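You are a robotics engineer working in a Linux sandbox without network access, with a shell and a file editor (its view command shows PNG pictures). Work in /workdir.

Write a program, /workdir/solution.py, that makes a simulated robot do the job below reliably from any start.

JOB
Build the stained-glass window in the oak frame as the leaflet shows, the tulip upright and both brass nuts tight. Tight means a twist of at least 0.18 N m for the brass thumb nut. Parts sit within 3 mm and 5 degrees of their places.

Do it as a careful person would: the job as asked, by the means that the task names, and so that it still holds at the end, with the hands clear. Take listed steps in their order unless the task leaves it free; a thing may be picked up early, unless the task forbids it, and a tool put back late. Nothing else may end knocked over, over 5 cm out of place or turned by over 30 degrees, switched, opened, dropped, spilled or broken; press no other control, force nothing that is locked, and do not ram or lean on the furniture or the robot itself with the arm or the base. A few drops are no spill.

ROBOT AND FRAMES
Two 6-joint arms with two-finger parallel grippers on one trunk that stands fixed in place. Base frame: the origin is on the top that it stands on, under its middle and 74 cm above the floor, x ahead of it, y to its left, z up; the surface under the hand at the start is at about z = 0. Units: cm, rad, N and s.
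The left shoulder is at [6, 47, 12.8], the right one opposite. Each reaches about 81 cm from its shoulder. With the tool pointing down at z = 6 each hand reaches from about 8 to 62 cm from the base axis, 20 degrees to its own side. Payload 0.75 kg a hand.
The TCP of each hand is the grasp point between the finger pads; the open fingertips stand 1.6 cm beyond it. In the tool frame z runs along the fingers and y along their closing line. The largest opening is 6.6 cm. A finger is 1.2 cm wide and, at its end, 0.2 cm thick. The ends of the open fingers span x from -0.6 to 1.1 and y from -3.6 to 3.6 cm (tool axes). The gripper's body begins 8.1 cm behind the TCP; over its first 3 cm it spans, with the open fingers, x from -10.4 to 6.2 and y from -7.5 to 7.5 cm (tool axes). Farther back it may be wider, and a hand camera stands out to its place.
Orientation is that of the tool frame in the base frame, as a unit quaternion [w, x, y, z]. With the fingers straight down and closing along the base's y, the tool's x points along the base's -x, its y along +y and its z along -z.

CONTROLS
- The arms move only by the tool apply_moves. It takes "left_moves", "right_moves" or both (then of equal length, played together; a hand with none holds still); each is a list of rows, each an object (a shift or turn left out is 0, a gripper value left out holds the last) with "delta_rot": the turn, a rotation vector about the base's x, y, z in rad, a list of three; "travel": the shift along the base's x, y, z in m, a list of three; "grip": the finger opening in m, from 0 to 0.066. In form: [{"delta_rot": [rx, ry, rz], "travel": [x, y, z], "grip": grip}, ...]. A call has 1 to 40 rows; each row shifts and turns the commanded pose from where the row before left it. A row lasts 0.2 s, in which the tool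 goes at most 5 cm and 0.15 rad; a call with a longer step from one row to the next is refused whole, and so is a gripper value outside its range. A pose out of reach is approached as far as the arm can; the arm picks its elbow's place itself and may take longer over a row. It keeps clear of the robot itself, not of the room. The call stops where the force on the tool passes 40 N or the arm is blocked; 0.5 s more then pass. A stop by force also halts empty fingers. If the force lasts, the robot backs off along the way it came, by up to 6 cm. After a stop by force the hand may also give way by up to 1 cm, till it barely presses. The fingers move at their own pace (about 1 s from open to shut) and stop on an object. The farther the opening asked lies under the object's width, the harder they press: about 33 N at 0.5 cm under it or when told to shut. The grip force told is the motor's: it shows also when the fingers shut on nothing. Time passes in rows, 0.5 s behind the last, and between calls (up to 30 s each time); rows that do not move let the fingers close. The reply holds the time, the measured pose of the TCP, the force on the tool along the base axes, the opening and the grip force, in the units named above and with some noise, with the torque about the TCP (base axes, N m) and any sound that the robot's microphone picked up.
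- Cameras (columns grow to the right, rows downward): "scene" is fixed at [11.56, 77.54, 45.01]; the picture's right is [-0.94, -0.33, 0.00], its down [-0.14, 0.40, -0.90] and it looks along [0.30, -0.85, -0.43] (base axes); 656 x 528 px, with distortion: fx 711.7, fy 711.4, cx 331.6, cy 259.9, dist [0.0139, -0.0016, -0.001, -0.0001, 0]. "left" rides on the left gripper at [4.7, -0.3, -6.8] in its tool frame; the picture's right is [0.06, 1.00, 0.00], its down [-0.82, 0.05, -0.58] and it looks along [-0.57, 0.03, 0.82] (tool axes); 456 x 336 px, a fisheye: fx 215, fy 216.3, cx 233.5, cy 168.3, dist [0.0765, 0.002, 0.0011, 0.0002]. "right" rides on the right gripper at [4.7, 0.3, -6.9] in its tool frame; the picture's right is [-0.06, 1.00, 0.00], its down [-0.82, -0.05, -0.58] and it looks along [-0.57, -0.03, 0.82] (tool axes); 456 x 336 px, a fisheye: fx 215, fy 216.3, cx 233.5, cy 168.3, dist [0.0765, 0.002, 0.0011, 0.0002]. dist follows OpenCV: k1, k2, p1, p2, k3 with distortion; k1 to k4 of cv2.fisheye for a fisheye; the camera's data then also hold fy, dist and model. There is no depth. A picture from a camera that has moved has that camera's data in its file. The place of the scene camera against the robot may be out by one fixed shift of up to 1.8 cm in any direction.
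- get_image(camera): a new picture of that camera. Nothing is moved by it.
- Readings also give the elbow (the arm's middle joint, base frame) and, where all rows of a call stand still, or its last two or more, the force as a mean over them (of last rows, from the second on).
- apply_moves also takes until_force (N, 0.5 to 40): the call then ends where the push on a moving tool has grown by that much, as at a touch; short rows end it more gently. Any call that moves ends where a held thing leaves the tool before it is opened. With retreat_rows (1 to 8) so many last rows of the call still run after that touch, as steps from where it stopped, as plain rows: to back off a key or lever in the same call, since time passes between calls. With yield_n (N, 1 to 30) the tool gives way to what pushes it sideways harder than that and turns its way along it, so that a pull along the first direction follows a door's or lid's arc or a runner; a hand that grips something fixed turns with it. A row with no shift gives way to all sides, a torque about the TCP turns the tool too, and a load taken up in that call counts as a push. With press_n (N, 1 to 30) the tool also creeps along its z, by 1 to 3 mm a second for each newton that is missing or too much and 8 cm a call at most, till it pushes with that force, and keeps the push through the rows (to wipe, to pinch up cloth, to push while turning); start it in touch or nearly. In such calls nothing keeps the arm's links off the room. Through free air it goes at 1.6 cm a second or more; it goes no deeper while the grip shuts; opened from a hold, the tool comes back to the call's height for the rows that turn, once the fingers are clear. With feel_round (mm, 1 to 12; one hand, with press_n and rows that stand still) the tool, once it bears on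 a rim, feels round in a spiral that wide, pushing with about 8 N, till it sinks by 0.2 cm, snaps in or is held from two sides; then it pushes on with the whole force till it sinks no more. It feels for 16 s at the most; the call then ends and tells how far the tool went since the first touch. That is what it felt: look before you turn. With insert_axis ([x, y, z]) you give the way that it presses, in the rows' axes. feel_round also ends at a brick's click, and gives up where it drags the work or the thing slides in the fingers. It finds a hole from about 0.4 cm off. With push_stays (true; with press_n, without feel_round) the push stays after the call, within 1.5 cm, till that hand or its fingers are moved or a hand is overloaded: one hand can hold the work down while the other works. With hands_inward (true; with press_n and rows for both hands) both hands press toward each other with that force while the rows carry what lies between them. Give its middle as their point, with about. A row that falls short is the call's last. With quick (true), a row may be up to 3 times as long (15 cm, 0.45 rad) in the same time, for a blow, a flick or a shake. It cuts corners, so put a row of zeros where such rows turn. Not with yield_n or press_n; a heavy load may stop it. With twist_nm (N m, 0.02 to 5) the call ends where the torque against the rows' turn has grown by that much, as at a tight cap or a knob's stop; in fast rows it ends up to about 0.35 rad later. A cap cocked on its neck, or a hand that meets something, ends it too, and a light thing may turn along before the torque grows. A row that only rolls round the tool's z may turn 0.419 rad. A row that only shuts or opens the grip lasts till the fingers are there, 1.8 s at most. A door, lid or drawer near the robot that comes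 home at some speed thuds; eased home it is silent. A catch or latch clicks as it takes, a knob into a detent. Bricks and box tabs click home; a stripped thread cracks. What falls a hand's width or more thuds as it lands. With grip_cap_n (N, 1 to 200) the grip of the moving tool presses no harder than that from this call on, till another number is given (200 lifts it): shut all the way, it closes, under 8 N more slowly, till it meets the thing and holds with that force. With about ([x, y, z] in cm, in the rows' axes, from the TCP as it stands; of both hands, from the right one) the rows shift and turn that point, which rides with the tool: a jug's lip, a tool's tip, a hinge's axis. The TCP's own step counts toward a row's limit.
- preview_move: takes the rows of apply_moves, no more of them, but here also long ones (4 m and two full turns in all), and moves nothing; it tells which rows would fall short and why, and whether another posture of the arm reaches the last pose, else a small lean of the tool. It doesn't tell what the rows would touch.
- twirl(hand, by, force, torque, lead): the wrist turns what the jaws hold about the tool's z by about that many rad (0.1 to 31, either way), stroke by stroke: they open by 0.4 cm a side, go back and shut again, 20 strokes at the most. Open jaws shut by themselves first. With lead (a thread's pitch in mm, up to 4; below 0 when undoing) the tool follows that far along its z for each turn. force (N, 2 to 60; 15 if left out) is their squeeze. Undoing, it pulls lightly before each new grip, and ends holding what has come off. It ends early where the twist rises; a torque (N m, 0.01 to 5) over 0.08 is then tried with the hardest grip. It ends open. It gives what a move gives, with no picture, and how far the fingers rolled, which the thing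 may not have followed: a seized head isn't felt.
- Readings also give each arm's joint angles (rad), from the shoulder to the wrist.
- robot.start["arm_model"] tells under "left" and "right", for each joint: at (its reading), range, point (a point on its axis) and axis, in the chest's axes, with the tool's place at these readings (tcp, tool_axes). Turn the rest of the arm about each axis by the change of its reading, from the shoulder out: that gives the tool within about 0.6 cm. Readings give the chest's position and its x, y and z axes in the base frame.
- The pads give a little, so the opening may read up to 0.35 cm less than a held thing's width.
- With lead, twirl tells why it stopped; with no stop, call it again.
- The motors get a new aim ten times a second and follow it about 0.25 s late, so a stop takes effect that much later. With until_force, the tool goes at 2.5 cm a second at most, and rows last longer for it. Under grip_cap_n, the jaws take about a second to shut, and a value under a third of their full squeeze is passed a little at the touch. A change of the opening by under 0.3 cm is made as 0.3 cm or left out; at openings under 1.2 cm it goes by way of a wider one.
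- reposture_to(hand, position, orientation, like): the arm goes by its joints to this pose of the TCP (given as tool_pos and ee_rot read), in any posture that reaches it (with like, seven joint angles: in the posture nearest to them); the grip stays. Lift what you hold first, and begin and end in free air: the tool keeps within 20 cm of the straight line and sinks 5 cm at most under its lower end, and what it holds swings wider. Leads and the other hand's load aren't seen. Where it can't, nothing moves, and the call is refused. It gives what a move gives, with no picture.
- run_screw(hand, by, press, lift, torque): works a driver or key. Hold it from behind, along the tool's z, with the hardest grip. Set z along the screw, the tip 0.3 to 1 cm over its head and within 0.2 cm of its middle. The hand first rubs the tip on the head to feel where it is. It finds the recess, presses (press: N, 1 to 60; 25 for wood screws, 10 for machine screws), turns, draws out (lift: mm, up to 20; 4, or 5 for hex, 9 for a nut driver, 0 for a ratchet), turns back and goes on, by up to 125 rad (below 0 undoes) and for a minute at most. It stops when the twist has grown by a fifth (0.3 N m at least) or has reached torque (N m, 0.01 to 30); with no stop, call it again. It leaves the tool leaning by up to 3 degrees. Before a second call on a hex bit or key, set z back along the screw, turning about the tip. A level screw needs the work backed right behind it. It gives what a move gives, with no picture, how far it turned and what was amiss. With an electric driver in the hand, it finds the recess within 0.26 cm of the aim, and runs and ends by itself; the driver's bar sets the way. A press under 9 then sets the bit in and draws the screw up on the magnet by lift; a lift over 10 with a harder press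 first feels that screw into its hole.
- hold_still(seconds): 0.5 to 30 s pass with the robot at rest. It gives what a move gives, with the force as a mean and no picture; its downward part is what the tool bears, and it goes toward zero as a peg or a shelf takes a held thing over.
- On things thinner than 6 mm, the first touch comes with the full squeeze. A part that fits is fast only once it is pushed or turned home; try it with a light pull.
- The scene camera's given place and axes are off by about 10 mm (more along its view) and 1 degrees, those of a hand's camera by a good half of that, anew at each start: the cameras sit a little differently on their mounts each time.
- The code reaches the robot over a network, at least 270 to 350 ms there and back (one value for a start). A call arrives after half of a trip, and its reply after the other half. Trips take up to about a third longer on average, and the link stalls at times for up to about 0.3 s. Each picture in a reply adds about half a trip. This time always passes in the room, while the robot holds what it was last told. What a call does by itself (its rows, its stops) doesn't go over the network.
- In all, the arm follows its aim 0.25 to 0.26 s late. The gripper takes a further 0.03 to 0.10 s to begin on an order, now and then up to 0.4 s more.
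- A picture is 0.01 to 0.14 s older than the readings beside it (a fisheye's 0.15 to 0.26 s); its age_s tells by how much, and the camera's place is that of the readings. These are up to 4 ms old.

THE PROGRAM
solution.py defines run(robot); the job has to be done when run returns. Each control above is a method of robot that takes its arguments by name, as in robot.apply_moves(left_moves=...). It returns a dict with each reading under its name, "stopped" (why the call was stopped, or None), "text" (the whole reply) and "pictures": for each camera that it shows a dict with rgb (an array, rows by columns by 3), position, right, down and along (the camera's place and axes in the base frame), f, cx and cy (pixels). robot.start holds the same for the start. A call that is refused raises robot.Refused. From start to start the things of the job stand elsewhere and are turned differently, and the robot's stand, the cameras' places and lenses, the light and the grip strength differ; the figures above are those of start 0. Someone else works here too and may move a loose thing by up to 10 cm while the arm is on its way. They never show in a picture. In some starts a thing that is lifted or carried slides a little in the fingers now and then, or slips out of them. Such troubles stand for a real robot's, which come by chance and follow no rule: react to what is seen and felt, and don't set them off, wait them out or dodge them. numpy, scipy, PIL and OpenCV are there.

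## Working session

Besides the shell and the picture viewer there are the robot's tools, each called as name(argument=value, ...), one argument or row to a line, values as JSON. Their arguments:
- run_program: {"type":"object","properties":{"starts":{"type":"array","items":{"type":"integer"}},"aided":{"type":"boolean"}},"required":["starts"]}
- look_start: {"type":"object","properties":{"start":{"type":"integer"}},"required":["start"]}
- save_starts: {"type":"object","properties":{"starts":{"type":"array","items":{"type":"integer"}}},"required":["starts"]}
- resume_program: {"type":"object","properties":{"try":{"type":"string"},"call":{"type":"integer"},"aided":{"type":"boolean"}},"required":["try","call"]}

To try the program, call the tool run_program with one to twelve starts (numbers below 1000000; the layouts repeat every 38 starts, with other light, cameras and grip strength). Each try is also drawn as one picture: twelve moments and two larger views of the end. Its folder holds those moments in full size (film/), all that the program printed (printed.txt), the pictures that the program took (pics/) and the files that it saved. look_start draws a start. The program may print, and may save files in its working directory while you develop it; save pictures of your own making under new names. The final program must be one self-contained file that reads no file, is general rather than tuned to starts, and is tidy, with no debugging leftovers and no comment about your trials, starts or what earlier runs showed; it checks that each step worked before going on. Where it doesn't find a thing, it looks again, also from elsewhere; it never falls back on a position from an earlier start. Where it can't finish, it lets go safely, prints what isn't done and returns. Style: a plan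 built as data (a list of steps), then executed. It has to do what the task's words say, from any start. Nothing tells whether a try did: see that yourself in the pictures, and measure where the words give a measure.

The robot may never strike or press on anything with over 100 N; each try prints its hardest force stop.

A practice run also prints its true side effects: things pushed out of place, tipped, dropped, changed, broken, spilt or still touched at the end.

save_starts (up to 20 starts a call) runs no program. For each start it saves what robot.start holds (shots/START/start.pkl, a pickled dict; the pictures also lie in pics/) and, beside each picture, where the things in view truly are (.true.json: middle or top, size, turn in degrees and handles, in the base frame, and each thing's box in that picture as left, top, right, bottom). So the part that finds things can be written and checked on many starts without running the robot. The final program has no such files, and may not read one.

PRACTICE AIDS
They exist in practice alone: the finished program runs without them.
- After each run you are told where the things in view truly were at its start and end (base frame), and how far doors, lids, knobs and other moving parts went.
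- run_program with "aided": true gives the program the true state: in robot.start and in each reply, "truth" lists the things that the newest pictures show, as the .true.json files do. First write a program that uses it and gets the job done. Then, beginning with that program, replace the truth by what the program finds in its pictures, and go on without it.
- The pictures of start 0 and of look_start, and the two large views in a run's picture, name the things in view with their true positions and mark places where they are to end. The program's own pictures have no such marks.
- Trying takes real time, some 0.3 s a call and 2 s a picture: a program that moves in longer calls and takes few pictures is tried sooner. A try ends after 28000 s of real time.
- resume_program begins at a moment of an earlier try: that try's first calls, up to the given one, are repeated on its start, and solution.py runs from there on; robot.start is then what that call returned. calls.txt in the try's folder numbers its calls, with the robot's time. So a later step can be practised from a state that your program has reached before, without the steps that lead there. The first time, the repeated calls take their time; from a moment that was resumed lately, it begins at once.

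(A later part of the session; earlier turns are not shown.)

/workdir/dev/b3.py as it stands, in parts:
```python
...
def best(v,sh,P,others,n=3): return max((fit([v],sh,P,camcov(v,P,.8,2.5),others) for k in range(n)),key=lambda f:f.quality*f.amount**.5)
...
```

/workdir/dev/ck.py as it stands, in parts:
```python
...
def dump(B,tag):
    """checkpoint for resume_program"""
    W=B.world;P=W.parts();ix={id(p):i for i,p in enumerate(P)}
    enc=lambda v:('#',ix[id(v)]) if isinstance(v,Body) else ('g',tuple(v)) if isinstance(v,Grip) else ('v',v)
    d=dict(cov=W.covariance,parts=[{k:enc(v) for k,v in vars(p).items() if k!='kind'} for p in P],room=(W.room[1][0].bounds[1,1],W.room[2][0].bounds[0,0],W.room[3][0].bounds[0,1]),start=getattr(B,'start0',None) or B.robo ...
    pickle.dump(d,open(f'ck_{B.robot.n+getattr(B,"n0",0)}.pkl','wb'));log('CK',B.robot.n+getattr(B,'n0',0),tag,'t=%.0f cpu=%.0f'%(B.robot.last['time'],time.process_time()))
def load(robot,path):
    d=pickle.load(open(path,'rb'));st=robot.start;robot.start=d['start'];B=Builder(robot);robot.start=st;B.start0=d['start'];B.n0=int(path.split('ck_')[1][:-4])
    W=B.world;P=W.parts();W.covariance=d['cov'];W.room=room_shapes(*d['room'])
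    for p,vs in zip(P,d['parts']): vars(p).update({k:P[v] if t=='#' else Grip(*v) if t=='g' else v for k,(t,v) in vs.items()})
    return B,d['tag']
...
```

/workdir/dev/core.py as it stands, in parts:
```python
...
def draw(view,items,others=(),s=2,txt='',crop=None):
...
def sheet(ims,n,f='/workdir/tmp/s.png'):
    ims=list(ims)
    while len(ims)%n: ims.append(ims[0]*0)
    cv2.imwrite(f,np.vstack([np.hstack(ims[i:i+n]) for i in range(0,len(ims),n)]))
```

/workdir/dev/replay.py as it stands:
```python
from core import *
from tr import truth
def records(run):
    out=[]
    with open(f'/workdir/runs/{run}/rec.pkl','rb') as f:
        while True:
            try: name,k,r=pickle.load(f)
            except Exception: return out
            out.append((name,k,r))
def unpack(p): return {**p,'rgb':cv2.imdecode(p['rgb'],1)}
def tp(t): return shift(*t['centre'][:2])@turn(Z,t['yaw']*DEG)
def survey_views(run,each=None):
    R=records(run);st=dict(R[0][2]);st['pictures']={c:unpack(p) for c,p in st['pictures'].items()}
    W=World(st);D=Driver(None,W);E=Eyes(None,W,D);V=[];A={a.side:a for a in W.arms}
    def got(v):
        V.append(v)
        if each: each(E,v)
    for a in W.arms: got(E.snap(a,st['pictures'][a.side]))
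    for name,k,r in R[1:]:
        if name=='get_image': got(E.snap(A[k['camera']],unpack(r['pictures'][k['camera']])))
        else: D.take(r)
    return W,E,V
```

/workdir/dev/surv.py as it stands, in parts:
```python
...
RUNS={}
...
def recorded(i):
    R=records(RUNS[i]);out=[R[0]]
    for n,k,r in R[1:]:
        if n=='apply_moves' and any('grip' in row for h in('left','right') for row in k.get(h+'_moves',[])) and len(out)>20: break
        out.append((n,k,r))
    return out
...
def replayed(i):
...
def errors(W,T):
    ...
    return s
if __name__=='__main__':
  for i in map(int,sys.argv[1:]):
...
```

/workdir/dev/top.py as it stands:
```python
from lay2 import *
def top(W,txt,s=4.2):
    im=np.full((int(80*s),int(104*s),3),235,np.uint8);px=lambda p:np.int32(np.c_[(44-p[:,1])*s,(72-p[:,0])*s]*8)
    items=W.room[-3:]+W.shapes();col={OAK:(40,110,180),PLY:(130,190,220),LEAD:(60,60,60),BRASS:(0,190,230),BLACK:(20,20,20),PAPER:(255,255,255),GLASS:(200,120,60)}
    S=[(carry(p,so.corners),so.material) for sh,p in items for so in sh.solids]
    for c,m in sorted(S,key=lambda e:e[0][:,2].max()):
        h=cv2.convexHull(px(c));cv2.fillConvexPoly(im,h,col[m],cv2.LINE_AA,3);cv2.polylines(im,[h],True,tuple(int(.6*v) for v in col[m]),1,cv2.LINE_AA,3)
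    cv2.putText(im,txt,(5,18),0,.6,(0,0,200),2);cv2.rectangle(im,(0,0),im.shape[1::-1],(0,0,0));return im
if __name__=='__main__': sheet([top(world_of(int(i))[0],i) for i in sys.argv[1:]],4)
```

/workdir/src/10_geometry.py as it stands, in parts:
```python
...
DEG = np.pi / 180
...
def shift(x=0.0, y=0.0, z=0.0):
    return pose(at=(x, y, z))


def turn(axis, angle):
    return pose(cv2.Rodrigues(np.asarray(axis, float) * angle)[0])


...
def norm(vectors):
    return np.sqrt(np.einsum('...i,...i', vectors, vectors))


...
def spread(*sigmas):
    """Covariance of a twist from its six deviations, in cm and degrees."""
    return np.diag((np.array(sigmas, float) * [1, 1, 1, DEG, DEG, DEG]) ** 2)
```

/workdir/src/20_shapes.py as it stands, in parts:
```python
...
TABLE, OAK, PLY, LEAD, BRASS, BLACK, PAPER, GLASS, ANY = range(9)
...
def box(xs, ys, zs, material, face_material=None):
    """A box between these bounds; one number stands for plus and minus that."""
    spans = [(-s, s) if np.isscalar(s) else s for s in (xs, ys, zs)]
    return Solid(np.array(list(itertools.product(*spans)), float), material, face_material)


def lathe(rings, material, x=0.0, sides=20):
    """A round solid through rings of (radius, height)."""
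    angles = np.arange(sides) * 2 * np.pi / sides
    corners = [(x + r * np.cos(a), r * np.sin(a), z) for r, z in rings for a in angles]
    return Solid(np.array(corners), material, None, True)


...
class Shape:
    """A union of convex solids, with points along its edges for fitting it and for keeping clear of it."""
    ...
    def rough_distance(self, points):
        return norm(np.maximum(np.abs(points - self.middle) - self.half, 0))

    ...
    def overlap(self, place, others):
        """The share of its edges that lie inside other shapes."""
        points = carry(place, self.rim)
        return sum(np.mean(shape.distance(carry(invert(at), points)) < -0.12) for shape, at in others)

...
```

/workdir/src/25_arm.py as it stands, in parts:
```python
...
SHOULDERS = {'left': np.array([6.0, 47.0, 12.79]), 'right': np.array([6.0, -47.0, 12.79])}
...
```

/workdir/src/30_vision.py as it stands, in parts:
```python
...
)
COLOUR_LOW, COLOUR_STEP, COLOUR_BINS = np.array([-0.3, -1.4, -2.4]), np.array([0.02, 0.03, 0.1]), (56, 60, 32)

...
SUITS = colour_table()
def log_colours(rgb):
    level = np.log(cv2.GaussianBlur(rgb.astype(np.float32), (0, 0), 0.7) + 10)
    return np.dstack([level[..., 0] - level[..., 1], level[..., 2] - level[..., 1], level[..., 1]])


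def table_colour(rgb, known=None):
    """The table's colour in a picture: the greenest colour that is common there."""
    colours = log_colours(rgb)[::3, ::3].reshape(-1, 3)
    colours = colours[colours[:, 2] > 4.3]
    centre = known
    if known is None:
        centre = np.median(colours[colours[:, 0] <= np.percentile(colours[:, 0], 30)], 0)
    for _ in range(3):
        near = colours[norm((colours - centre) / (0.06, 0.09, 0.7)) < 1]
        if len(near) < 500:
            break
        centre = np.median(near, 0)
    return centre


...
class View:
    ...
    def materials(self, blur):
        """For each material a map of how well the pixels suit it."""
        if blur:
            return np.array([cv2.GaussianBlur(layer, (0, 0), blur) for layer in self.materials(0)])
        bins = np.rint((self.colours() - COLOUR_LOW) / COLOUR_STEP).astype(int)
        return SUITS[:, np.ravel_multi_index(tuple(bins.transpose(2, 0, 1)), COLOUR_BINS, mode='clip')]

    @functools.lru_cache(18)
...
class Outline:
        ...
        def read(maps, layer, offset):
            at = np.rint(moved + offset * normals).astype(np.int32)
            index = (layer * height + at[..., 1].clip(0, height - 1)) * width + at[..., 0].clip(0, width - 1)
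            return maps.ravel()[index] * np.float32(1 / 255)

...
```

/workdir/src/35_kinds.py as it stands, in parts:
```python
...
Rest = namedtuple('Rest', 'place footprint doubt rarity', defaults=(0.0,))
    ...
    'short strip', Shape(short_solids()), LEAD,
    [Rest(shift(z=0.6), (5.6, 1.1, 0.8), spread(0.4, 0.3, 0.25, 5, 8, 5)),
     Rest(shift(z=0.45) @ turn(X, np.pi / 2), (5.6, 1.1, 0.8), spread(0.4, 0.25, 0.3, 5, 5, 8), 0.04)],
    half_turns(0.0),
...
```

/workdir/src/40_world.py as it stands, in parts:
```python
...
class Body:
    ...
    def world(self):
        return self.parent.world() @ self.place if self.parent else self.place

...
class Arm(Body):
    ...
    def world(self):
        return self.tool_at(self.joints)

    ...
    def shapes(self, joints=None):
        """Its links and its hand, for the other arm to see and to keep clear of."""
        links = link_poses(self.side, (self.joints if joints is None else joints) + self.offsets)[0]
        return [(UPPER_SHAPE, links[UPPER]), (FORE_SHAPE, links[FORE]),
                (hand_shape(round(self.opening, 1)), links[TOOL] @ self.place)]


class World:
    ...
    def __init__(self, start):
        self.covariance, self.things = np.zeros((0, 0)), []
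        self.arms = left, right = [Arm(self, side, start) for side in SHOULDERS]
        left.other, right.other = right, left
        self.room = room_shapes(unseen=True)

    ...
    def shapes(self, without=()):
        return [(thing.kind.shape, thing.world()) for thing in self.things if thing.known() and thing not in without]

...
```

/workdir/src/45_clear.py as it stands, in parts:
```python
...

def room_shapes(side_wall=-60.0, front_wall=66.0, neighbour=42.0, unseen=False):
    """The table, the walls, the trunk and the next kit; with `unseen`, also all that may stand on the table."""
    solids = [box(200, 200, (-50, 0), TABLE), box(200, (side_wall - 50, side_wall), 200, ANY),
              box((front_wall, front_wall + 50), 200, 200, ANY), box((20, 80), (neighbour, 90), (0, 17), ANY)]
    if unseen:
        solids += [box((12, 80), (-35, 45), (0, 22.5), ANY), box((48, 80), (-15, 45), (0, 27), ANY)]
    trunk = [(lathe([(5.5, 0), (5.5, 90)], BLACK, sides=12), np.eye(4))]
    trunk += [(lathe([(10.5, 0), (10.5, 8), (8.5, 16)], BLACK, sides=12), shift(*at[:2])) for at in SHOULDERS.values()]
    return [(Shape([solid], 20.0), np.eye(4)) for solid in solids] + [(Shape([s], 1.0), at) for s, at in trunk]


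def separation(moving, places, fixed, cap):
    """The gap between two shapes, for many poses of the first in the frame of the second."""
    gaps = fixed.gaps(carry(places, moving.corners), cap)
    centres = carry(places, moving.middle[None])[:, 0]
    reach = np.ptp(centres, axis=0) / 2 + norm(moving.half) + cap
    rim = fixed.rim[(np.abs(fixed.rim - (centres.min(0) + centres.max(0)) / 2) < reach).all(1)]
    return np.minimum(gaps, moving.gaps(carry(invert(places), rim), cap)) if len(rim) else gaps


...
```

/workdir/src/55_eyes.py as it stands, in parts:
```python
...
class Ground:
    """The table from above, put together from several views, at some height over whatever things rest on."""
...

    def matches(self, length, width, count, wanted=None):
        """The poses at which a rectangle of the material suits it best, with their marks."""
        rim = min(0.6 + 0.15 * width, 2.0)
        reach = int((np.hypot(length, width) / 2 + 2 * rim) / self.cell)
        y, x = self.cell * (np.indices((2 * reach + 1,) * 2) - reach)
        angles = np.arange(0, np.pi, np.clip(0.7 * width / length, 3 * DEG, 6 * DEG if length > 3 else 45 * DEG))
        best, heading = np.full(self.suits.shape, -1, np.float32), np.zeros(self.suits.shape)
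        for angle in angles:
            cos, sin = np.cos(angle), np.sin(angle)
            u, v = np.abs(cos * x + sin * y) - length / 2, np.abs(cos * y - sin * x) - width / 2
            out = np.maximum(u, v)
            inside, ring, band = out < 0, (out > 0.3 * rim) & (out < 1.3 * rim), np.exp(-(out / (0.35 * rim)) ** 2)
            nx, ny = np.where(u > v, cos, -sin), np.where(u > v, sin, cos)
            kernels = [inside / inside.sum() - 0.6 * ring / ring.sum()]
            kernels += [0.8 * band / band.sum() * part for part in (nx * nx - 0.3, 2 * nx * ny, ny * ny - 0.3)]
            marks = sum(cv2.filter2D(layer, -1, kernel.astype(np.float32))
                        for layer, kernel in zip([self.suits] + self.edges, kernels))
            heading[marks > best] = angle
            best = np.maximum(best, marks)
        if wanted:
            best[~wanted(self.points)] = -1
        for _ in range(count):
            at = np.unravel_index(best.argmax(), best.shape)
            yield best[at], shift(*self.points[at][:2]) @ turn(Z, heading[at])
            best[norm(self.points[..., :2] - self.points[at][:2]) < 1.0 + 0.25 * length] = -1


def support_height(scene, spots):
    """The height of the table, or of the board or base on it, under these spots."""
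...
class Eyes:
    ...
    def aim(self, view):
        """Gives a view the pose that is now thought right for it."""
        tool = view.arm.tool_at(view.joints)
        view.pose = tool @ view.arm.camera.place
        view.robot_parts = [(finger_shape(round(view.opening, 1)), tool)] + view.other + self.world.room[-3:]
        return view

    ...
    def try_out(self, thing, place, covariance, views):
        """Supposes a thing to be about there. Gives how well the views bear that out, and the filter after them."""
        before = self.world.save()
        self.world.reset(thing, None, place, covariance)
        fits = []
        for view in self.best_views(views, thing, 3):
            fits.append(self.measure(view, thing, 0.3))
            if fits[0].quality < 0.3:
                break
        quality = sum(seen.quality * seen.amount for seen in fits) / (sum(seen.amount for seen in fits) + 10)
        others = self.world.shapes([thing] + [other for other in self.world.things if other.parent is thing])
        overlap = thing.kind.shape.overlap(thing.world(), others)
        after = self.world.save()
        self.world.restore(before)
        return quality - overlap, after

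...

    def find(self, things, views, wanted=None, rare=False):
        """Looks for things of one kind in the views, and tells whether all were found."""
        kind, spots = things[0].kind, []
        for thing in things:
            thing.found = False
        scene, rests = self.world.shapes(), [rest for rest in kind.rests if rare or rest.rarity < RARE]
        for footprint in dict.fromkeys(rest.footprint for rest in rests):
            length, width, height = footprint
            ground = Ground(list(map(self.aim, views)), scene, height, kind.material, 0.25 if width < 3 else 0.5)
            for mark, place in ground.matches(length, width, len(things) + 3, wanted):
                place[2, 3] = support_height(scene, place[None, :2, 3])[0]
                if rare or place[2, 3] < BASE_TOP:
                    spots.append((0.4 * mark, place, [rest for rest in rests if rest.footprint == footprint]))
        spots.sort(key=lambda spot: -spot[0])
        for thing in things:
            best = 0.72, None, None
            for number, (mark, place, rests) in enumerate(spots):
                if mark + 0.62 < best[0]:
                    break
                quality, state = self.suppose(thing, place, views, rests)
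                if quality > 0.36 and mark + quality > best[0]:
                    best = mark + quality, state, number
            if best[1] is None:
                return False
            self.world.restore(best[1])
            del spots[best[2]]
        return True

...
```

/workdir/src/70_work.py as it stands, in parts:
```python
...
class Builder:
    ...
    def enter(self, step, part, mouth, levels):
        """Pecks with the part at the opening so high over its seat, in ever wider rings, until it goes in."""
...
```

```bash
cd /workdir/dev && cat > d7.py <<'E'
from surv import *
def verbose(E):
    sp=E.suppose;gm=Ground.matches
    def suppose(thing,place,views,rests,**k):
        q,st=sp(thing,place,views,rests,**k);print('   ',thing.name,place[:3,3],'%.0f'%(np.arctan2(place[1,0],place[0,0])/DEG),'q%.2f'%q);return q,st
    def matches(s,*a):
        out=list(gm(s,*a));print('  marks',[('%.2f'%m,p[:2,3].round().tolist()) for m,p in out]);return out
    E.suppose=suppose;Ground.matches=matches;return gm
if __name__=='__main__':
  for i in map(int,sys.argv[1:]):
    print(i);W,E,S,V,T=replayed(i);gm=verbose(E);S.enter(V);Ground.matches=gm
E
python3 d7.py 36 17 28 | grep -v "brass\|top rail"
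```

```text
36
  marks [('0.92', [36.0, -29.0]), ('0.83', [22.0, -4.0]), ('0.76', [37.0, -36.0]), ('0.59', [30.0, -6.0])]
    oak frame [ 36. -29.   0.] 6 q0.24
    oak frame [22.5 -4.   0. ] 168 q0.48
    oak frame [ 37.  -36.5   0. ] 6 q0.28
    oak frame [30. -6.  0.] 162 q0.59
  marks [('1.19', [36.0, -34.0]), ('1.04', [41.0, -34.0]), ('0.82', [56.0, -76.0]), ('0.81', [31.0, -34.0])]
    pane rack [ 36.  -34.5   0. ] 90 q0.46
    pane rack [ 41.  -34.5   0. ] 90 q0.48
    pane rack [ 55.5 -76.    0. ] 90 q0.03
    pane rack [ 31.  -34.5   0. ] 90 q0.48
  marks [('1.27', [38.0, -34.0]), ('0.91', [42.0, -34.0]), ('0.89', [32.0, -34.0]), ('0.81', [53.0, -76.0])]
    strip board [ 37.5 -34.5   0.8] 90 q0.69
  marks [('1.22', [55.0, -39.0]), ('0.96', [48.0, -40.0]), ('0.89', [62.0, -39.0]), ('0.84', [37.0, -28.0])]
  marks [('1.27', [35.0, -50.0]), ('1.13', [48.0, -17.0]), ('1.09', [20.0, 48.0]), ('0.95', [21.0, 55.0]), ('0.67', [65.0, -39.0])]
  marks [('1.20', [28.0, -39.0]), ('1.13', [38.0, -41.0]), ('1.06', [56.0, -41.0]), ('1.03', [54.0, -42.0]), ('1.00', [58.0, -41.0]), ('0.94', [9.0, -38.0])]
    short strip [ 28.5 -39.    0.8] 72 q-0.20
    short strip [ 38.   -41.25   0.8 ] 102 q0.26
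    short strip [ 56.   -41.25   0.  ] 6 q0.55
    short strip [ 53.5 -41.5   0. ] 6 q0.46
    short strip [ 58.5 -41.    0. ] 6 q0.50
    short strip [  8.75 -37.5    0.  ] 168 q0.44
    short strip [ 28.5 -39.    0.8] 72 q-0.25
    short strip [ 38.   -41.25   0.8 ] 102 q0.20
    short strip [ 53.5 -41.5   0. ] 6 q0.37
    short strip [ 58.5 -41.    0. ] 6 q0.26
    short strip [  8.75 -37.5    0.  ] 168 q0.48
    short strip [ 28.5 -39.    0.8] 72 q-0.20
    short strip [ 38.   -41.25   0.8 ] 102 q0.21
    short strip [ 53.5 -41.5   0. ] 6 q0.38
    short strip [ 58.5 -41.    0. ] 6 q0.31
17
  marks [('1.30', [34.0, -2.0]), ('0.86', [34.0, -10.0]), ('0.85', [34.0, 5.0]), ('0.83', [38.0, -28.0])]
    oak frame [34.5 -2.5  0. ] 90 q0.78
  marks [('1.22', [30.0, 30.0]), ('1.19', [36.0, -32.0]), ('1.03', [42.0, -34.0]), ('0.84', [34.0, 30.0])]
    pane rack [29.5 29.5  0. ] 90 q0.76
  marks [('1.30', [38.0, -33.0]), ('0.98', [28.0, 29.0]), ('0.89', [33.0, -32.0]), ('0.86', [43.0, -34.0])]
    strip board [ 38. -33.   0.] 72 q0.78
  marks [('1.25', [34.0, -47.0]), ('0.95', [30.0, -53.0]), ('0.94', [38.0, -41.0]), ('0.93', [32.0, -2.0])]
  marks [('1.23', [14.0, -21.0]), ('1.10', [45.0, -10.0]), ('0.71', [28.0, -56.0]), ('0.71', [40.0, 58.0]), ('0.68', [30.0, -52.0])]
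  marks [('1.19', [20.0, 7.0]), ('1.13', [26.0, -11.0]), ('1.12', [25.0, -30.0]), ('1.00', [36.0, -18.0]), ('0.93', [68.0, -57.0]), ('0.93', [16.0, -46.0])]
    short strip [19.5  7.   0. ] 156 q0.65
    short strip [ 26.25 -11.25   0.  ] 84 q0.63
    short strip [ 25.25 -30.     0.  ] 144 q0.41
    short strip [ 35.5 -17.5   0. ] 174 q0.42
    short strip [ 67.5 -57.    0. ] 12 q0.30
    short strip [ 15.75 -45.5    0.  ] 90 q0.48
28
  marks [('1.29', [26.0, -5.0]), ('0.94', [30.0, -32.0]), ('0.89', [26.0, -12.0]), ('0.83', [34.0, -39.0])]
    oak frame [26. -5.  0.] 96 q0.80
  marks [('1.27', [24.0, 24.0]), ('1.25', [30.0, -36.0]), ('1.02', [36.0, -34.0]), ('0.91', [26.0, -38.0])]
    pane rack [24.  24.5  0. ] 120 q0.76
  marks [('1.35', [32.0, -36.0]), ('1.07', [25.0, 25.0]), ('0.99', [27.0, -38.0]), ('0.91', [37.0, -34.0])]
    strip board [ 32. -36.   0.] 114 q0.79
  marks [('1.09', [42.0, -38.0]), ('0.98', [29.0, 46.0]), ('0.92', [29.0, -3.0]), ('0.85', [29.0, -30.0])]
  marks [('1.18', [42.0, -8.0]), ('1.12', [12.0, -9.0]), ('0.77', [34.0, 54.0]), ('0.71', [18.0, 54.0]), ('0.67', [25.0, 6.0])]
  marks [('1.20', [39.0, -1.0]), ('1.17', [32.0, -26.0]), ('1.12', [17.0, -39.0]), ('1.08', [28.0, -18.0]), ('1.03', [26.0, 48.0]), ('0.98', [17.0, -61.0])]
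    short strip [38.75 -1.25  0.  ] 48 q0.65
    short strip [ 32.5  -26.25   0.  ] 24 q0.41
    short strip [ 17.25 -39.     0.  ] 144 q0.61
    short strip [ 32.5  -26.25   0.  ] 24 q0.39
    short strip [ 27.5  -18.25   0.  ] 6 q0.50
    short strip [26.  48.5  0. ] 0 q0.54
    short strip [ 17.25 -61.     0.  ] 0 q0.33
```

```bash
cd /workdir/dev && cat > d8.py <<'E'
from surv import *
W,E,S,V,T=replayed(36)
ims=[draw(E.aim(v),[],s=1,txt=f'{i} {v.arm.side} {np.round(v.table,2)}') for i,v in enumerate(V)]
sheet([cv2.resize(i,None,fx=.75,fy=.75) for i in ims],4)
E
python3 d8.py
```

```text
(no output)
```

View /workdir/tmp/s.png

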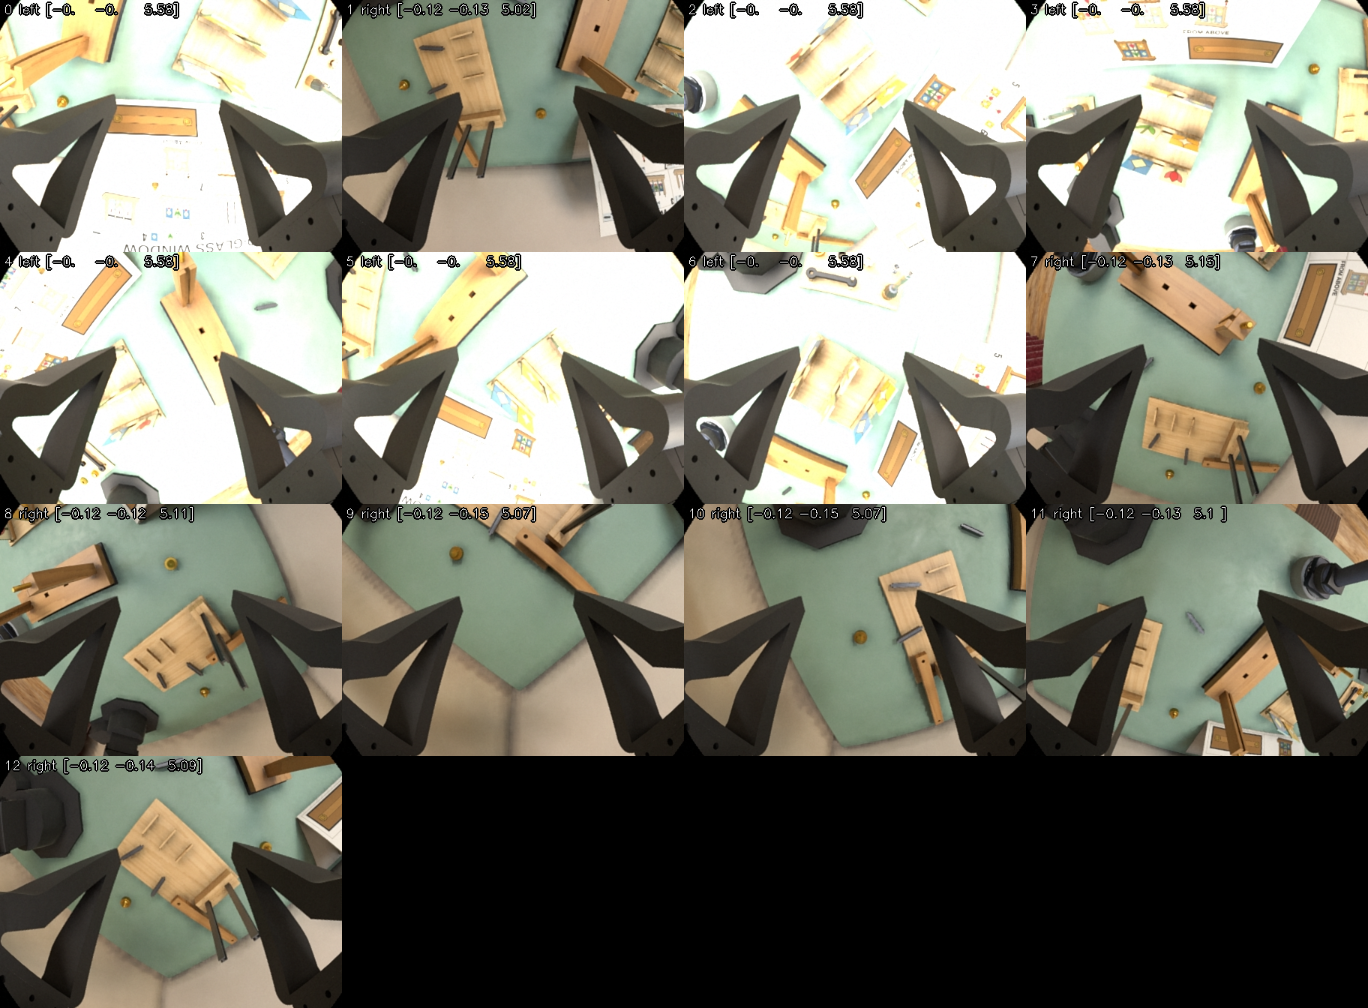

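```bash
cd /workdir/dev && cat > d9.py <<'E'
from surv import *
out=[]
for i in range(38):
    R=recorded(i);s=f'{RUNS[i][9:]}:'
    for h in('left','right'):
        P=[unpack(r['pictures'][h])['rgb'] for n,k,r in R if n=='get_image' and k['camera']==h][:6]
        s+=' %3d/%2d%%'%(np.exp(np.median([table_colour(p)[2] for p in P]))-10,100*np.mean([(p.max(2)>250).mean() for p in P]))
    out.append(s)
for k in range(0,38,5): print(' | '.join(out[k:k+5]))
E
python3 d9.py
```

```text
0: 175/ 1% 151/ 0% | 39: 178/ 2% 150/ 0% | 2: 192/ 3% 166/ 0% | 3: 186/ 5% 169/ 1% | 4: 167/ 0% 167/ 0%
43: 158/ 0% 163/ 0% | 6: 150/ 1% 153/ 0% | 7: 168/ 1% 160/ 0% | 8: 170/ 2% 155/ 0% | 47: 208/ 9% 188/ 8%
10: 175/ 2% 164/ 0% | 11: 164/ 2% 161/ 0% | 50: 145/ 0% 156/ 0% | 13: 163/ 1% 138/ 0% | 52: 179/ 0% 153/ 0%
15: 186/ 2% 157/ 1% | 16: 181/ 4% 163/ 0% | 17: 165/ 0% 160/ 0% | 18: 180/ 4% 184/ 4% | 19: 205/14% 166/ 0%
58: 174/ 2% 158/ 0% | 59: 152/ 0% 169/ 0% | 22: 188/ 4% 160/ 0% | 23: 173/ 1% 156/ 0% | 24: 148/ 0% 148/ 0%
63: 179/ 3% 174/ 2% | 26: 164/ 0% 190/ 6% | 27: 166/ 1% 151/ 0% | 66: 176/ 1% 158/ 0% | 29: 185/ 6% 145/ 0%
30: 170/ 1% 154/ 1% | 69: 153/ 0% 148/ 0% | 32: 170/ 0% 179/ 0% | 33: 149/ 0% 146/ 0% | 34: 166/ 2% 160/ 0%
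35: 169/ 0% 156/ 0% | 36: 254/59% 152/ 0% | 37: 160/ 0% 163/ 0%
```

save_starts(
  starts=[74,112,150,188,200,201,202,203,204,205,206,207,208,209,210,211,212,213,214,215],
)

```text
shots/74: start.pkl, pics/000_scene.true.json, pics/000_right.true.json, pics/000_left.true.json
shots/112: start.pkl, pics/000_scene.true.json, pics/000_right.true.json, pics/000_left.true.json
shots/150: start.pkl, pics/000_scene.true.json, pics/000_right.true.json, pics/000_left.true.json
shots/188: start.pkl, pics/000_scene.true.json, pics/000_right.true.json, pics/000_left.true.json
shots/200: start.pkl, pics/000_scene.true.json, pics/000_right.true.json, pics/000_left.true.json
shots/201: start.pkl, pics/000_scene.true.json, pics/000_right.true.json, pics/000_left.true.json
shots/202: start.pkl, pics/000_scene.true.json, pics/000_right.true.json, pics/000_left.true.json
shots/203: start.pkl, pics/000_scene.true.json, pics/000_right.true.json, pics/000_left.true.json
shots/204: start.pkl, pics/000_scene.true.json, pics/000_right.true.json, pics/000_left.true.json
shots/205: start.pkl, pics/000_scene.true.json, pics/000_right.true.json, pics/000_left.true.json
shots/206: start.pkl, pics/000_scene.true.json, pics/000_right.true.json, pics/000_left.true.json
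shots/207: start.pkl, pics/000_scene.true.json, pics/000_right.true.json, pics/000_left.true.json
shots/208: start.pkl, pics/000_scene.true.json, pics/000_right.true.json, pics/000_left.true.json
shots/209: start.pkl, pics/000_scene.true.json, pics/000_right.true.json, pics/000_left.true.json
shots/210: start.pkl, pics/000_scene.true.json, pics/000_right.true.json, pics/000_left.true.json
shots/211: start.pkl, pics/000_scene.true.json, pics/000_right.true.json, pics/000_left.true.json
shots/212: start.pkl, pics/000_scene.true.json, pics/000_right.true.json, pics/000_left.true.json
shots/213: start.pkl, pics/000_scene.true.json, pics/000_right.true.json, pics/000_left.true.json
shots/214: start.pkl, pics/000_scene.true.json, pics/000_right.true.json, pics/000_left.true.json
shots/215: start.pkl, pics/000_scene.true.json, pics/000_right.true.json, pics/000_left.true.json
```

```bash
cd /workdir/dev && cat > d10.py <<'E'
from core import *
for i in [36,74,112,150,188]+list(range(200,216)):
    st=pickle.load(open(f'/workdir/shots/{i}/start.pkl','rb'))
    print(i,i%38,*['%3d/%2d%%'%(np.exp(table_colour(st['pictures'][h]['rgb'])[2])-10,100*(st['pictures'][h]['rgb'].max(2)>250).mean()) for h in('left','right')],end=' | ')
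sheet([cv2.resize(pickle.load(open(f'/workdir/shots/{i}/start.pkl','rb'))['pictures']['left']['rgb'][:,:,::-1],None,fx=.6,fy=.6) for i in (36,74,112,150,188)],5)
E
python3 d10.py
```

```text
36 36 254/62% 141/ 0% | 74 36 154/ 0% 164/ 3% | 112 36 132/ 0% 142/ 0% | 150 36 154/ 4% 154/ 1% | 188 36 158/ 2% 177/ 4% | 200 10 161/ 1% 151/ 0% | 201 11 142/ 0% 140/ 0% | 202 12 162/ 0% 176/ 0% | 203 13 182/12% 139/ 0% | 204 14 165/ 0% 163/ 0% | 205 15 164/ 0% 163/ 4% | 206 16 183/15% 136/ 0% | 207 17 176/14% 165/ 1% | 208 18 168/ 0% 185/ 2% | 209 19 170/ 6% 157/ 0% | 210 20 179/ 9% 161/ 0% | 211 21 170/ 9% 191/10% | 212 22 131/ 0% 171/ 1% | 213 23 165/ 0% 176/ 2% | 214 24 142/ 0% 145/ 0% | 215 25 175/ 5% 159/ 0% | 
```

View /workdir/tmp/s.png

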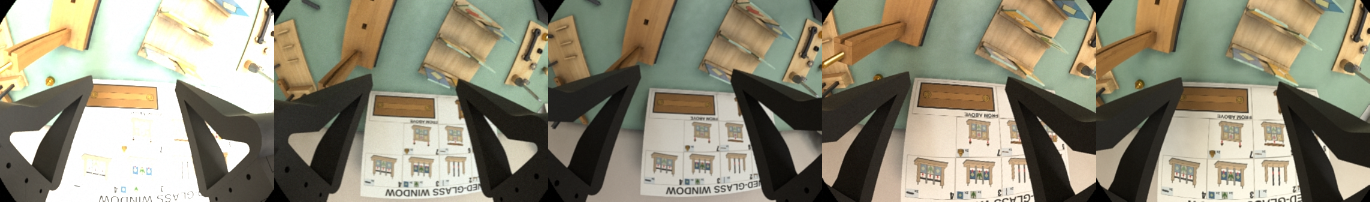

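```bash
cd /workdir && python3 - <<'E'
import re
p='src/30_vision.py';s=open(p).read()
s=s.replace("""    colours = log_colours(rgb)[::3, ::3].reshape(-1, 3)
    colours = colours[colours[:, 2] > 4.3]
""","""    colours = log_colours(rgb)[::3, ::3][rgb[::3, ::3].max(2) < CLIPPED]
    colours = colours[colours[:, 2] > 4.3]
""")
s=s.replace("""COLOUR_LOW, COLOUR_STEP""","""CLIPPED = 250
COLOUR_LOW, COLOUR_STEP""",1)
s=s.replace("""        return SUITS[:, np.ravel_multi_index(tuple(bins.transpose(2, 0, 1)), COLOUR_BINS, mode='clip')]
""","""        maps = SUITS[:, np.ravel_multi_index(tuple(bins.transpose(2, 0, 1)), COLOUR_BINS, mode='clip')]
        if self.table[2] > 5.35:
            red, green = (self.rgb[..., :2] >= CLIPPED).transpose(2, 0, 1)
            warm = self.rgb[..., 2] < 0.93 * self.rgb[..., 0]
            for material, glare in ((TABLE, green & ~warm), (PLY, red & warm), (OAK, red & warm), (GLASS, green)):
                maps[material, glare] = np.maximum(maps[material, glare], 200)
        return maps
""")
open(p,'w').write(s)
p='src/55_eyes.py';s=open(p).read()
s=s.replace("thing.kind.shape.overlap(thing.world(), others)","thing.kind.shape.overlap(thing.world(), others + self.world.room[1:])")
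open(p,'w').write(s)
p='src/35_kinds.py';s=open(p).read()
s=s.replace("""    [Rest(shift(z=0.6), (5.6, 1.1, 0.8), spread(0.4, 0.3, 0.25, 5, 8, 5)),
     Rest(shift(z=0.45) @ turn(X, np.pi / 2), (5.6, 1.1, 0.8), spread(0.4, 0.25, 0.3, 5, 5, 8), 0.04)],""","""    [Rest(shift(z=0.6), (5.6, 1.1, 0.8), spread(0.4, 0.3, 0.2, 3, 7, 5))],""")
open(p,'w').write(s)
E
cd dev && cat > d11.py <<'E'
from surv import *
rows=[]
for i in map(int,sys.argv[2:]):
    W,E,S,V,T=replayed(i);lo=S.loose;S.loose=[];S.enter(V)
    if i==36: print(errors(W,T))
    for things,n in zip(lo,('top rail','nut','short')):
        kind=things[0].kind;scene=W.shapes();l,w,h=kind.rests[0].footprint
        g=Ground(list(map(E.aim,V)),scene,h,kind.material,.25)
        for mark,place in g.matches(l,w,len(things)+3):
            place[2,3]=support_height(scene,place[None,:2,3])[0];q,st=E.suppose(things[0],place,V,kind.rests)
            d=min(norm(place[:2,3]-t['centre'][:2]) for t in T if n in t['name'])
            rows.append((i,n,round(float(mark),2),round(float(q),2),round(float(d),1),place[:2,3].round().tolist()))
        E.find(things,V)
pickle.dump(rows,open(sys.argv[1],'wb'))
E
(python3 d11.py ../tmp/a.pkl $(seq 0 18) > ../tmp/a.txt 2>&1 &) ; python3 d11.py ../tmp/b.pkl $(seq 19 37) > ../tmp/b.txt 2>&1; sleep 20; cat ../tmp/a.txt ../tmp/b.txt; python3 - <<'E'
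import pickle,numpy as np
R=pickle.load(open('/workdir/tmp/a.pkl','rb'))+pickle.load(open('/workdir/tmp/b.pkl','rb'))
for n in('top rail','nut','short'):
    t=[r for r in R if r[1]==n and r[4]<2];f=[r for r in R if r[1]==n and r[4]>=2]
    print(n,len(t),'mark',np.percentile([r[2] for r in t],[0,5,50]),'q',np.percentile([r[3] for r in t],[0,5,50]))
    print('  worst true',[(r[0],r[2],r[3],r[5]) for r in sorted(t,key=lambda r:r[2]+r[3])[:7]])
    print('  best false',[(r[0],r[2],r[3],r[5]) for r in sorted(f,key=lambda r:-r[2]-r[3])[:7]])
E
```

```text
 oak frame:MISSING pane:MISSING pane:MISSING pane:MISSING pane:MISSING pane:MISSING pane:MISSING long:MISSING long:MISSING top rail:MISSING nut:MISSING nut:MISSING short:MISSING short:MISSING short:MISSING
top rail 34 mark [0.86 0.91 1.14] q [-0.31  -0.145  0.59 ]
  worst true [(23, 0.93, -0.31, [31.0, -34.0]), (0, 0.95, -0.21, [37.0, -30.0]), (34, 0.91, -0.11, [29.0, -28.0]), (9, 1.12, -0.1, [18.0, -25.0]), (37, 1.14, -0.09, [38.0, -13.0]), (11, 0.86, 0.31, [38.0, -36.0]), (25, 1.02, 0.15, [20.0, -13.0])]
  best false [(34, 1.24, 0.48, [-8.0, -18.0]), (22, 0.99, 0.72, [36.0, -46.0]), (3, 0.81, 0.78, [42.0, -45.0]), (27, 0.89, 0.68, [51.0, -38.0]), (24, 0.97, 0.58, [51.0, -40.0]), (27, 0.85, 0.68, [37.0, -41.0]), (12, 0.94, 0.59, [21.0, -55.0])]
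nut 64 mark [0.71  0.79  0.985] q [-1.     -0.9085 -0.145 ]
  worst true [(8, 0.79, -1.0, [56.0, -0.0]), (27, 0.85, -1.0, [54.0, -4.0]), (26, 1.02, -1.0, [53.0, -6.0]), (26, 0.98, -0.88, [50.0, -1.0]), (20, 1.06, -0.9, [56.0, -9.0]), (25, 1.09, -0.91, [50.0, 9.0]), (10, 0.94, -0.6, [24.0, -27.0])]
  best false [(29, 1.17, 0.65, [1.0, -27.0]), (0, 0.86, 0.78, [26.0, -41.0]), (1, 0.93, 0.66, [10.0, -25.0]), (14, 0.97, 0.34, [-0.0, -33.0]), (29, 1.1, 0.0, [18.0, 60.0]), (19, 1.06, 0.0, [19.0, 55.0]), (12, 0.92, 0.09, [20.0, 48.0])]
short 65 mark [0.89  0.912 1.05 ] q [-0.94  -0.634 -0.18 ]
  worst true [(15, 0.91, -0.94, [52.0, -11.0]), (24, 0.99, -0.87, [54.0, -14.0]), (6, 1.07, -0.89, [54.0, -8.0]), (7, 1.0, -0.61, [51.0, -14.0]), (11, 1.08, -0.64, [38.0, -32.0]), (2, 1.04, -0.49, [34.0, -19.0]), (4, 0.96, -0.41, [18.0, -24.0])]
  best false [(8, 0.94, 0.51, [-8.0, 42.0]), (12, 1.02, 0.43, [46.0, -46.0]), (2, 0.92, 0.52, [-5.0, 41.0]), (27, 1.05, 0.37, [52.0, -40.0]), (33, 0.89, 0.51, [-6.0, 38.0]), (0, 1.06, 0.32, [-2.0, 36.0]), (5, 1.07, 0.3, [56.0, -36.0])]
```

```bash
cd /workdir && python3 - <<'E'
p='src/45_clear.py';s=open(p).read()
a=s.index('def room_shapes');b=s.index('def separation')
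s=s[:a]+'''def fixed_shapes(*solids):
    return [(Shape([solid], 20.0), np.eye(4)) for solid in solids]


TRUNK = [(Shape([lathe([(5.5, 0), (5.5, 90)], BLACK, sides=12)], 1.0), np.eye(4))] + [
    (Shape([lathe([(10.5, 0), (10.5, 8), (8.5, 16)], BLACK, sides=12)], 1.0), shift(*at[:2])) for at in SHOULDERS.values()]
UNSEEN = fixed_shapes(box((12, 80), (-35, 45), (0, 22.5), ANY), box((48, 80), (-15, 45), (0, 27), ANY))


def room_shapes(side_wall=-60.0, front_wall=66.0, neighbour=42.0):
    """The table, the two walls, the next kit on the table and the robot's trunk."""
    return fixed_shapes(box(200, 200, (-50, 0), TABLE), box(200, (side_wall - 50, side_wall), 200, ANY),
                        box((front_wall, front_wall + 50), 200, 200, ANY),
                        box((20, 80), (neighbour, 90), (0, 17), ANY)) + TRUNK


'''+s[b:]
open(p,'w').write(s)
p='src/40_world.py';s=open(p).read()
s=s.replace("self.room = room_shapes(unseen=True)","self.room = room_shapes() + UNSEEN")
open(p,'w').write(s)
p='src/55_eyes.py';s=open(p).read()
s=s.replace("self.world.room[-3:]","TRUNK").replace("others + self.world.room[1:])","others + TRUNK)")
s=s.replace("""        if wanted:
            best[~wanted(self.points)] = -1
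""","""        best[~wanted(self.points)] = -1
""").replace("def matches(self, length, width, count, wanted=None):","def matches(self, length, width, count, wanted):")
s=s.replace("""            for mark, place in ground.matches(length, width, len(things) + 3, wanted):""","""            for mark, place in ground.matches(length, width, len(things) + 3, lambda at: self.on_table(at) & wanted(at)):""")
s=s.replace("def find(self, things, views, wanted=None, rare=False):","""def on_table(self, spots):
        \"\"\"Which of these spots lie on the part of the table that belongs to the job.\"\"\"
        inside = [shape.rough_distance(spots) > 1.0 for shape, _ in self.world.room[1:4]]
        return np.all(inside + [norm(spots[..., :2] - at[:2]) > 10 for at in SHOULDERS.values()], 0) & (spots[..., 0] > -4) & (spots[..., 1] < 42)

    def find(self, things, views, wanted=lambda spots: True, rare=False):""")
open(p,'w').write(s)
E
cd dev; sed -i 's/g.matches(l,w,len(things)+3)/g.matches(l,w,len(things)+3,E.on_table)/' d11.py; sed -i 's/W.room\[-3:\]/TRUNK/' top.py
cat > d12.py <<'E'
import pickle,numpy as np
R=pickle.load(open('/workdir/tmp/a.pkl','rb'))+pickle.load(open('/workdir/tmp/b.pkl','rb'))
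for n in('top rail','nut','short'):
    t=[r for r in R if r[1]==n and r[4]<2.6];f=[r for r in R if r[1]==n and r[4]>=(12 if n=='top rail' else 2.6)]
    print(n,len(t),'mark',np.percentile([r[2] for r in t],[0,5,50]),'q',np.percentile([r[3] for r in t],[0,5,50]))
    print('  worst true',[(r[0],r[2],r[3],r[5]) for r in sorted(t,key=lambda r:r[2]+r[3])[:7]])
    print('  best false',[(r[0],r[2],r[3],r[5]) for r in sorted(f,key=lambda r:-r[2]-r[3])[:7]])
E
(python3 d11.py ../tmp/a.pkl $(seq 0 18) > ../tmp/a.txt 2>&1 &) ; python3 d11.py ../tmp/b.pkl $(seq 19 37) > ../tmp/b.txt 2>&1; sleep 20; cat ../tmp/a.txt ../tmp/b.txt; python3 d12.py
```

```text
 oak frame:MISSING pane@(38,13):[  6.5 -50.8   0. ] y23 t0/0 pane@(38,13):[ -2.  -51.5   0. ] y23 t0/0 pane@(38,13):[-10.4 -52.2   0. ] y23 t0/0 pane@(38,13):[  5.8 -42.2   0. ] y23 t0/0 pane@(38,13):[ -2.7 -42.9   0. ] y23 t0/0 pane@(38,13):[-11.1 -43.6   0. ] y23 t0/0 top rail:MISSING nut:MISSING nut:MISSING short:MISSING short:MISSING short:MISSING
top rail 38 mark [0.95   1.0825 1.305 ] q [0.62   0.6485 0.73  ]
  worst true [(34, 0.95, 0.71, [30.0, -28.0]), (23, 1.11, 0.62, [33.0, -35.0]), (29, 1.13, 0.65, [31.0, -36.0]), (35, 1.1, 0.71, [31.0, -26.0]), (36, 1.18, 0.64, [55.0, -38.0]), (11, 1.1, 0.72, [40.0, -35.0]), (28, 1.09, 0.74, [42.0, -38.0])]
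  best false [(4, 0.92, 0.8, [30.0, -4.0]), (28, 0.92, 0.62, [29.0, -3.0]), (34, 0.91, 0.62, [32.0, -2.0]), (1, 0.96, 0.52, [31.0, -2.0]), (29, 0.88, 0.59, [24.0, -4.0]), (14, 0.91, 0.54, [17.0, -21.0]), (30, 0.89, 0.56, [30.0, 2.0])]
nut 76 mark [0.97 1.04 1.21] q [0.55 0.64 0.72]
  worst true [(10, 0.97, 0.62, [25.0, -27.0]), (37, 1.04, 0.55, [26.0, -38.0]), (24, 1.04, 0.64, [40.0, -33.0]), (34, 1.0, 0.69, [35.0, -22.0]), (19, 1.07, 0.64, [44.0, -25.0]), (24, 1.07, 0.66, [28.0, -32.0]), (9, 1.04, 0.7, [33.0, -42.0])]
  best false [(4, 0.83, 0.27, [40.0, 30.0]), (23, 0.84, 0.2, [43.0, 33.0]), (23, 0.8, 0.24, [38.0, 22.0]), (22, 0.73, 0.28, [39.0, 27.0]), (1, 0.73, 0.24, [24.0, -48.0]), (4, 0.72, 0.25, [40.0, 27.0]), (25, 0.7, 0.27, [24.0, -22.0])]
short 113 mark [1.06 1.12 1.19] q [0.04  0.432 0.6  ]
  worst true [(36, 1.18, 0.04, [28.0, -38.0]), (36, 1.14, 0.24, [38.0, -40.0]), (17, 1.13, 0.36, [25.0, -30.0]), (26, 1.11, 0.42, [26.0, -30.0]), (18, 1.06, 0.48, [29.0, -23.0]), (4, 1.18, 0.37, [18.0, -24.0]), (28, 1.12, 0.44, [17.0, -39.0])]
  best false [(2, 1.07, 0.45, [45.0, -26.0]), (0, 0.99, 0.51, [48.0, 6.0]), (5, 1.04, 0.46, [36.0, -17.0]), (28, 1.08, 0.42, [27.0, -18.0]), (13, 0.97, 0.52, [27.0, -12.0]), (30, 1.01, 0.48, [32.0, -13.0]), (32, 0.99, 0.5, [33.0, -18.0])]
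```

```bash
cd /workdir/dev && cat > d8.py <<'E'
from surv import *
W,E,S,V,T=replayed(36)
pal=np.array([(120,200,80),(30,90,180),(140,200,240),(120,60,60),(0,220,255),(0,0,0),(255,255,255),(255,120,200)],np.uint8)
ims=[]
for v in (V[3],V[4],V[6]):
    print(v.table);ims.append(v.rgb[:,:,::-1].copy())
for v in (V[3],V[4],V[6]):
    m=v.materials(0)[:8];im=pal[m.argmax(0)];im[m.max(0)<100]=(0,0,255);ims.append(im)
sheet(ims,3)
v=V[4]
for n,(x,y) in dict(oak=(270,100),oak2=(240,50),table=(330,80),table2=(150,60),ply=(130,170),finger=(110,180),short=(355,72)).items(): print(n,v.rgb[y,x],v.colours()[y,x])
E
python3 d8.py
```

```text
[ 0.03 -0.09  4.43]
[ 0.04 -0.11  4.53]
[ 0.04 -0.1   4.55]
oak [240 204 134] [ 0.1  -0.29  0.82]
oak2 [255 207 138] [ 0.16 -0.29  0.81]
table [251 253 252] [-0.04  0.11  1.04]
table2 [156 136 111] [ 0.07 -0.05  0.65]
ply [23 23 19] [-0.01 -0.01 -0.98]
finger [57 54 49] [ 0.    0.03 -0.37]
short [161 158 158] [-0.03  0.1   0.58]
```

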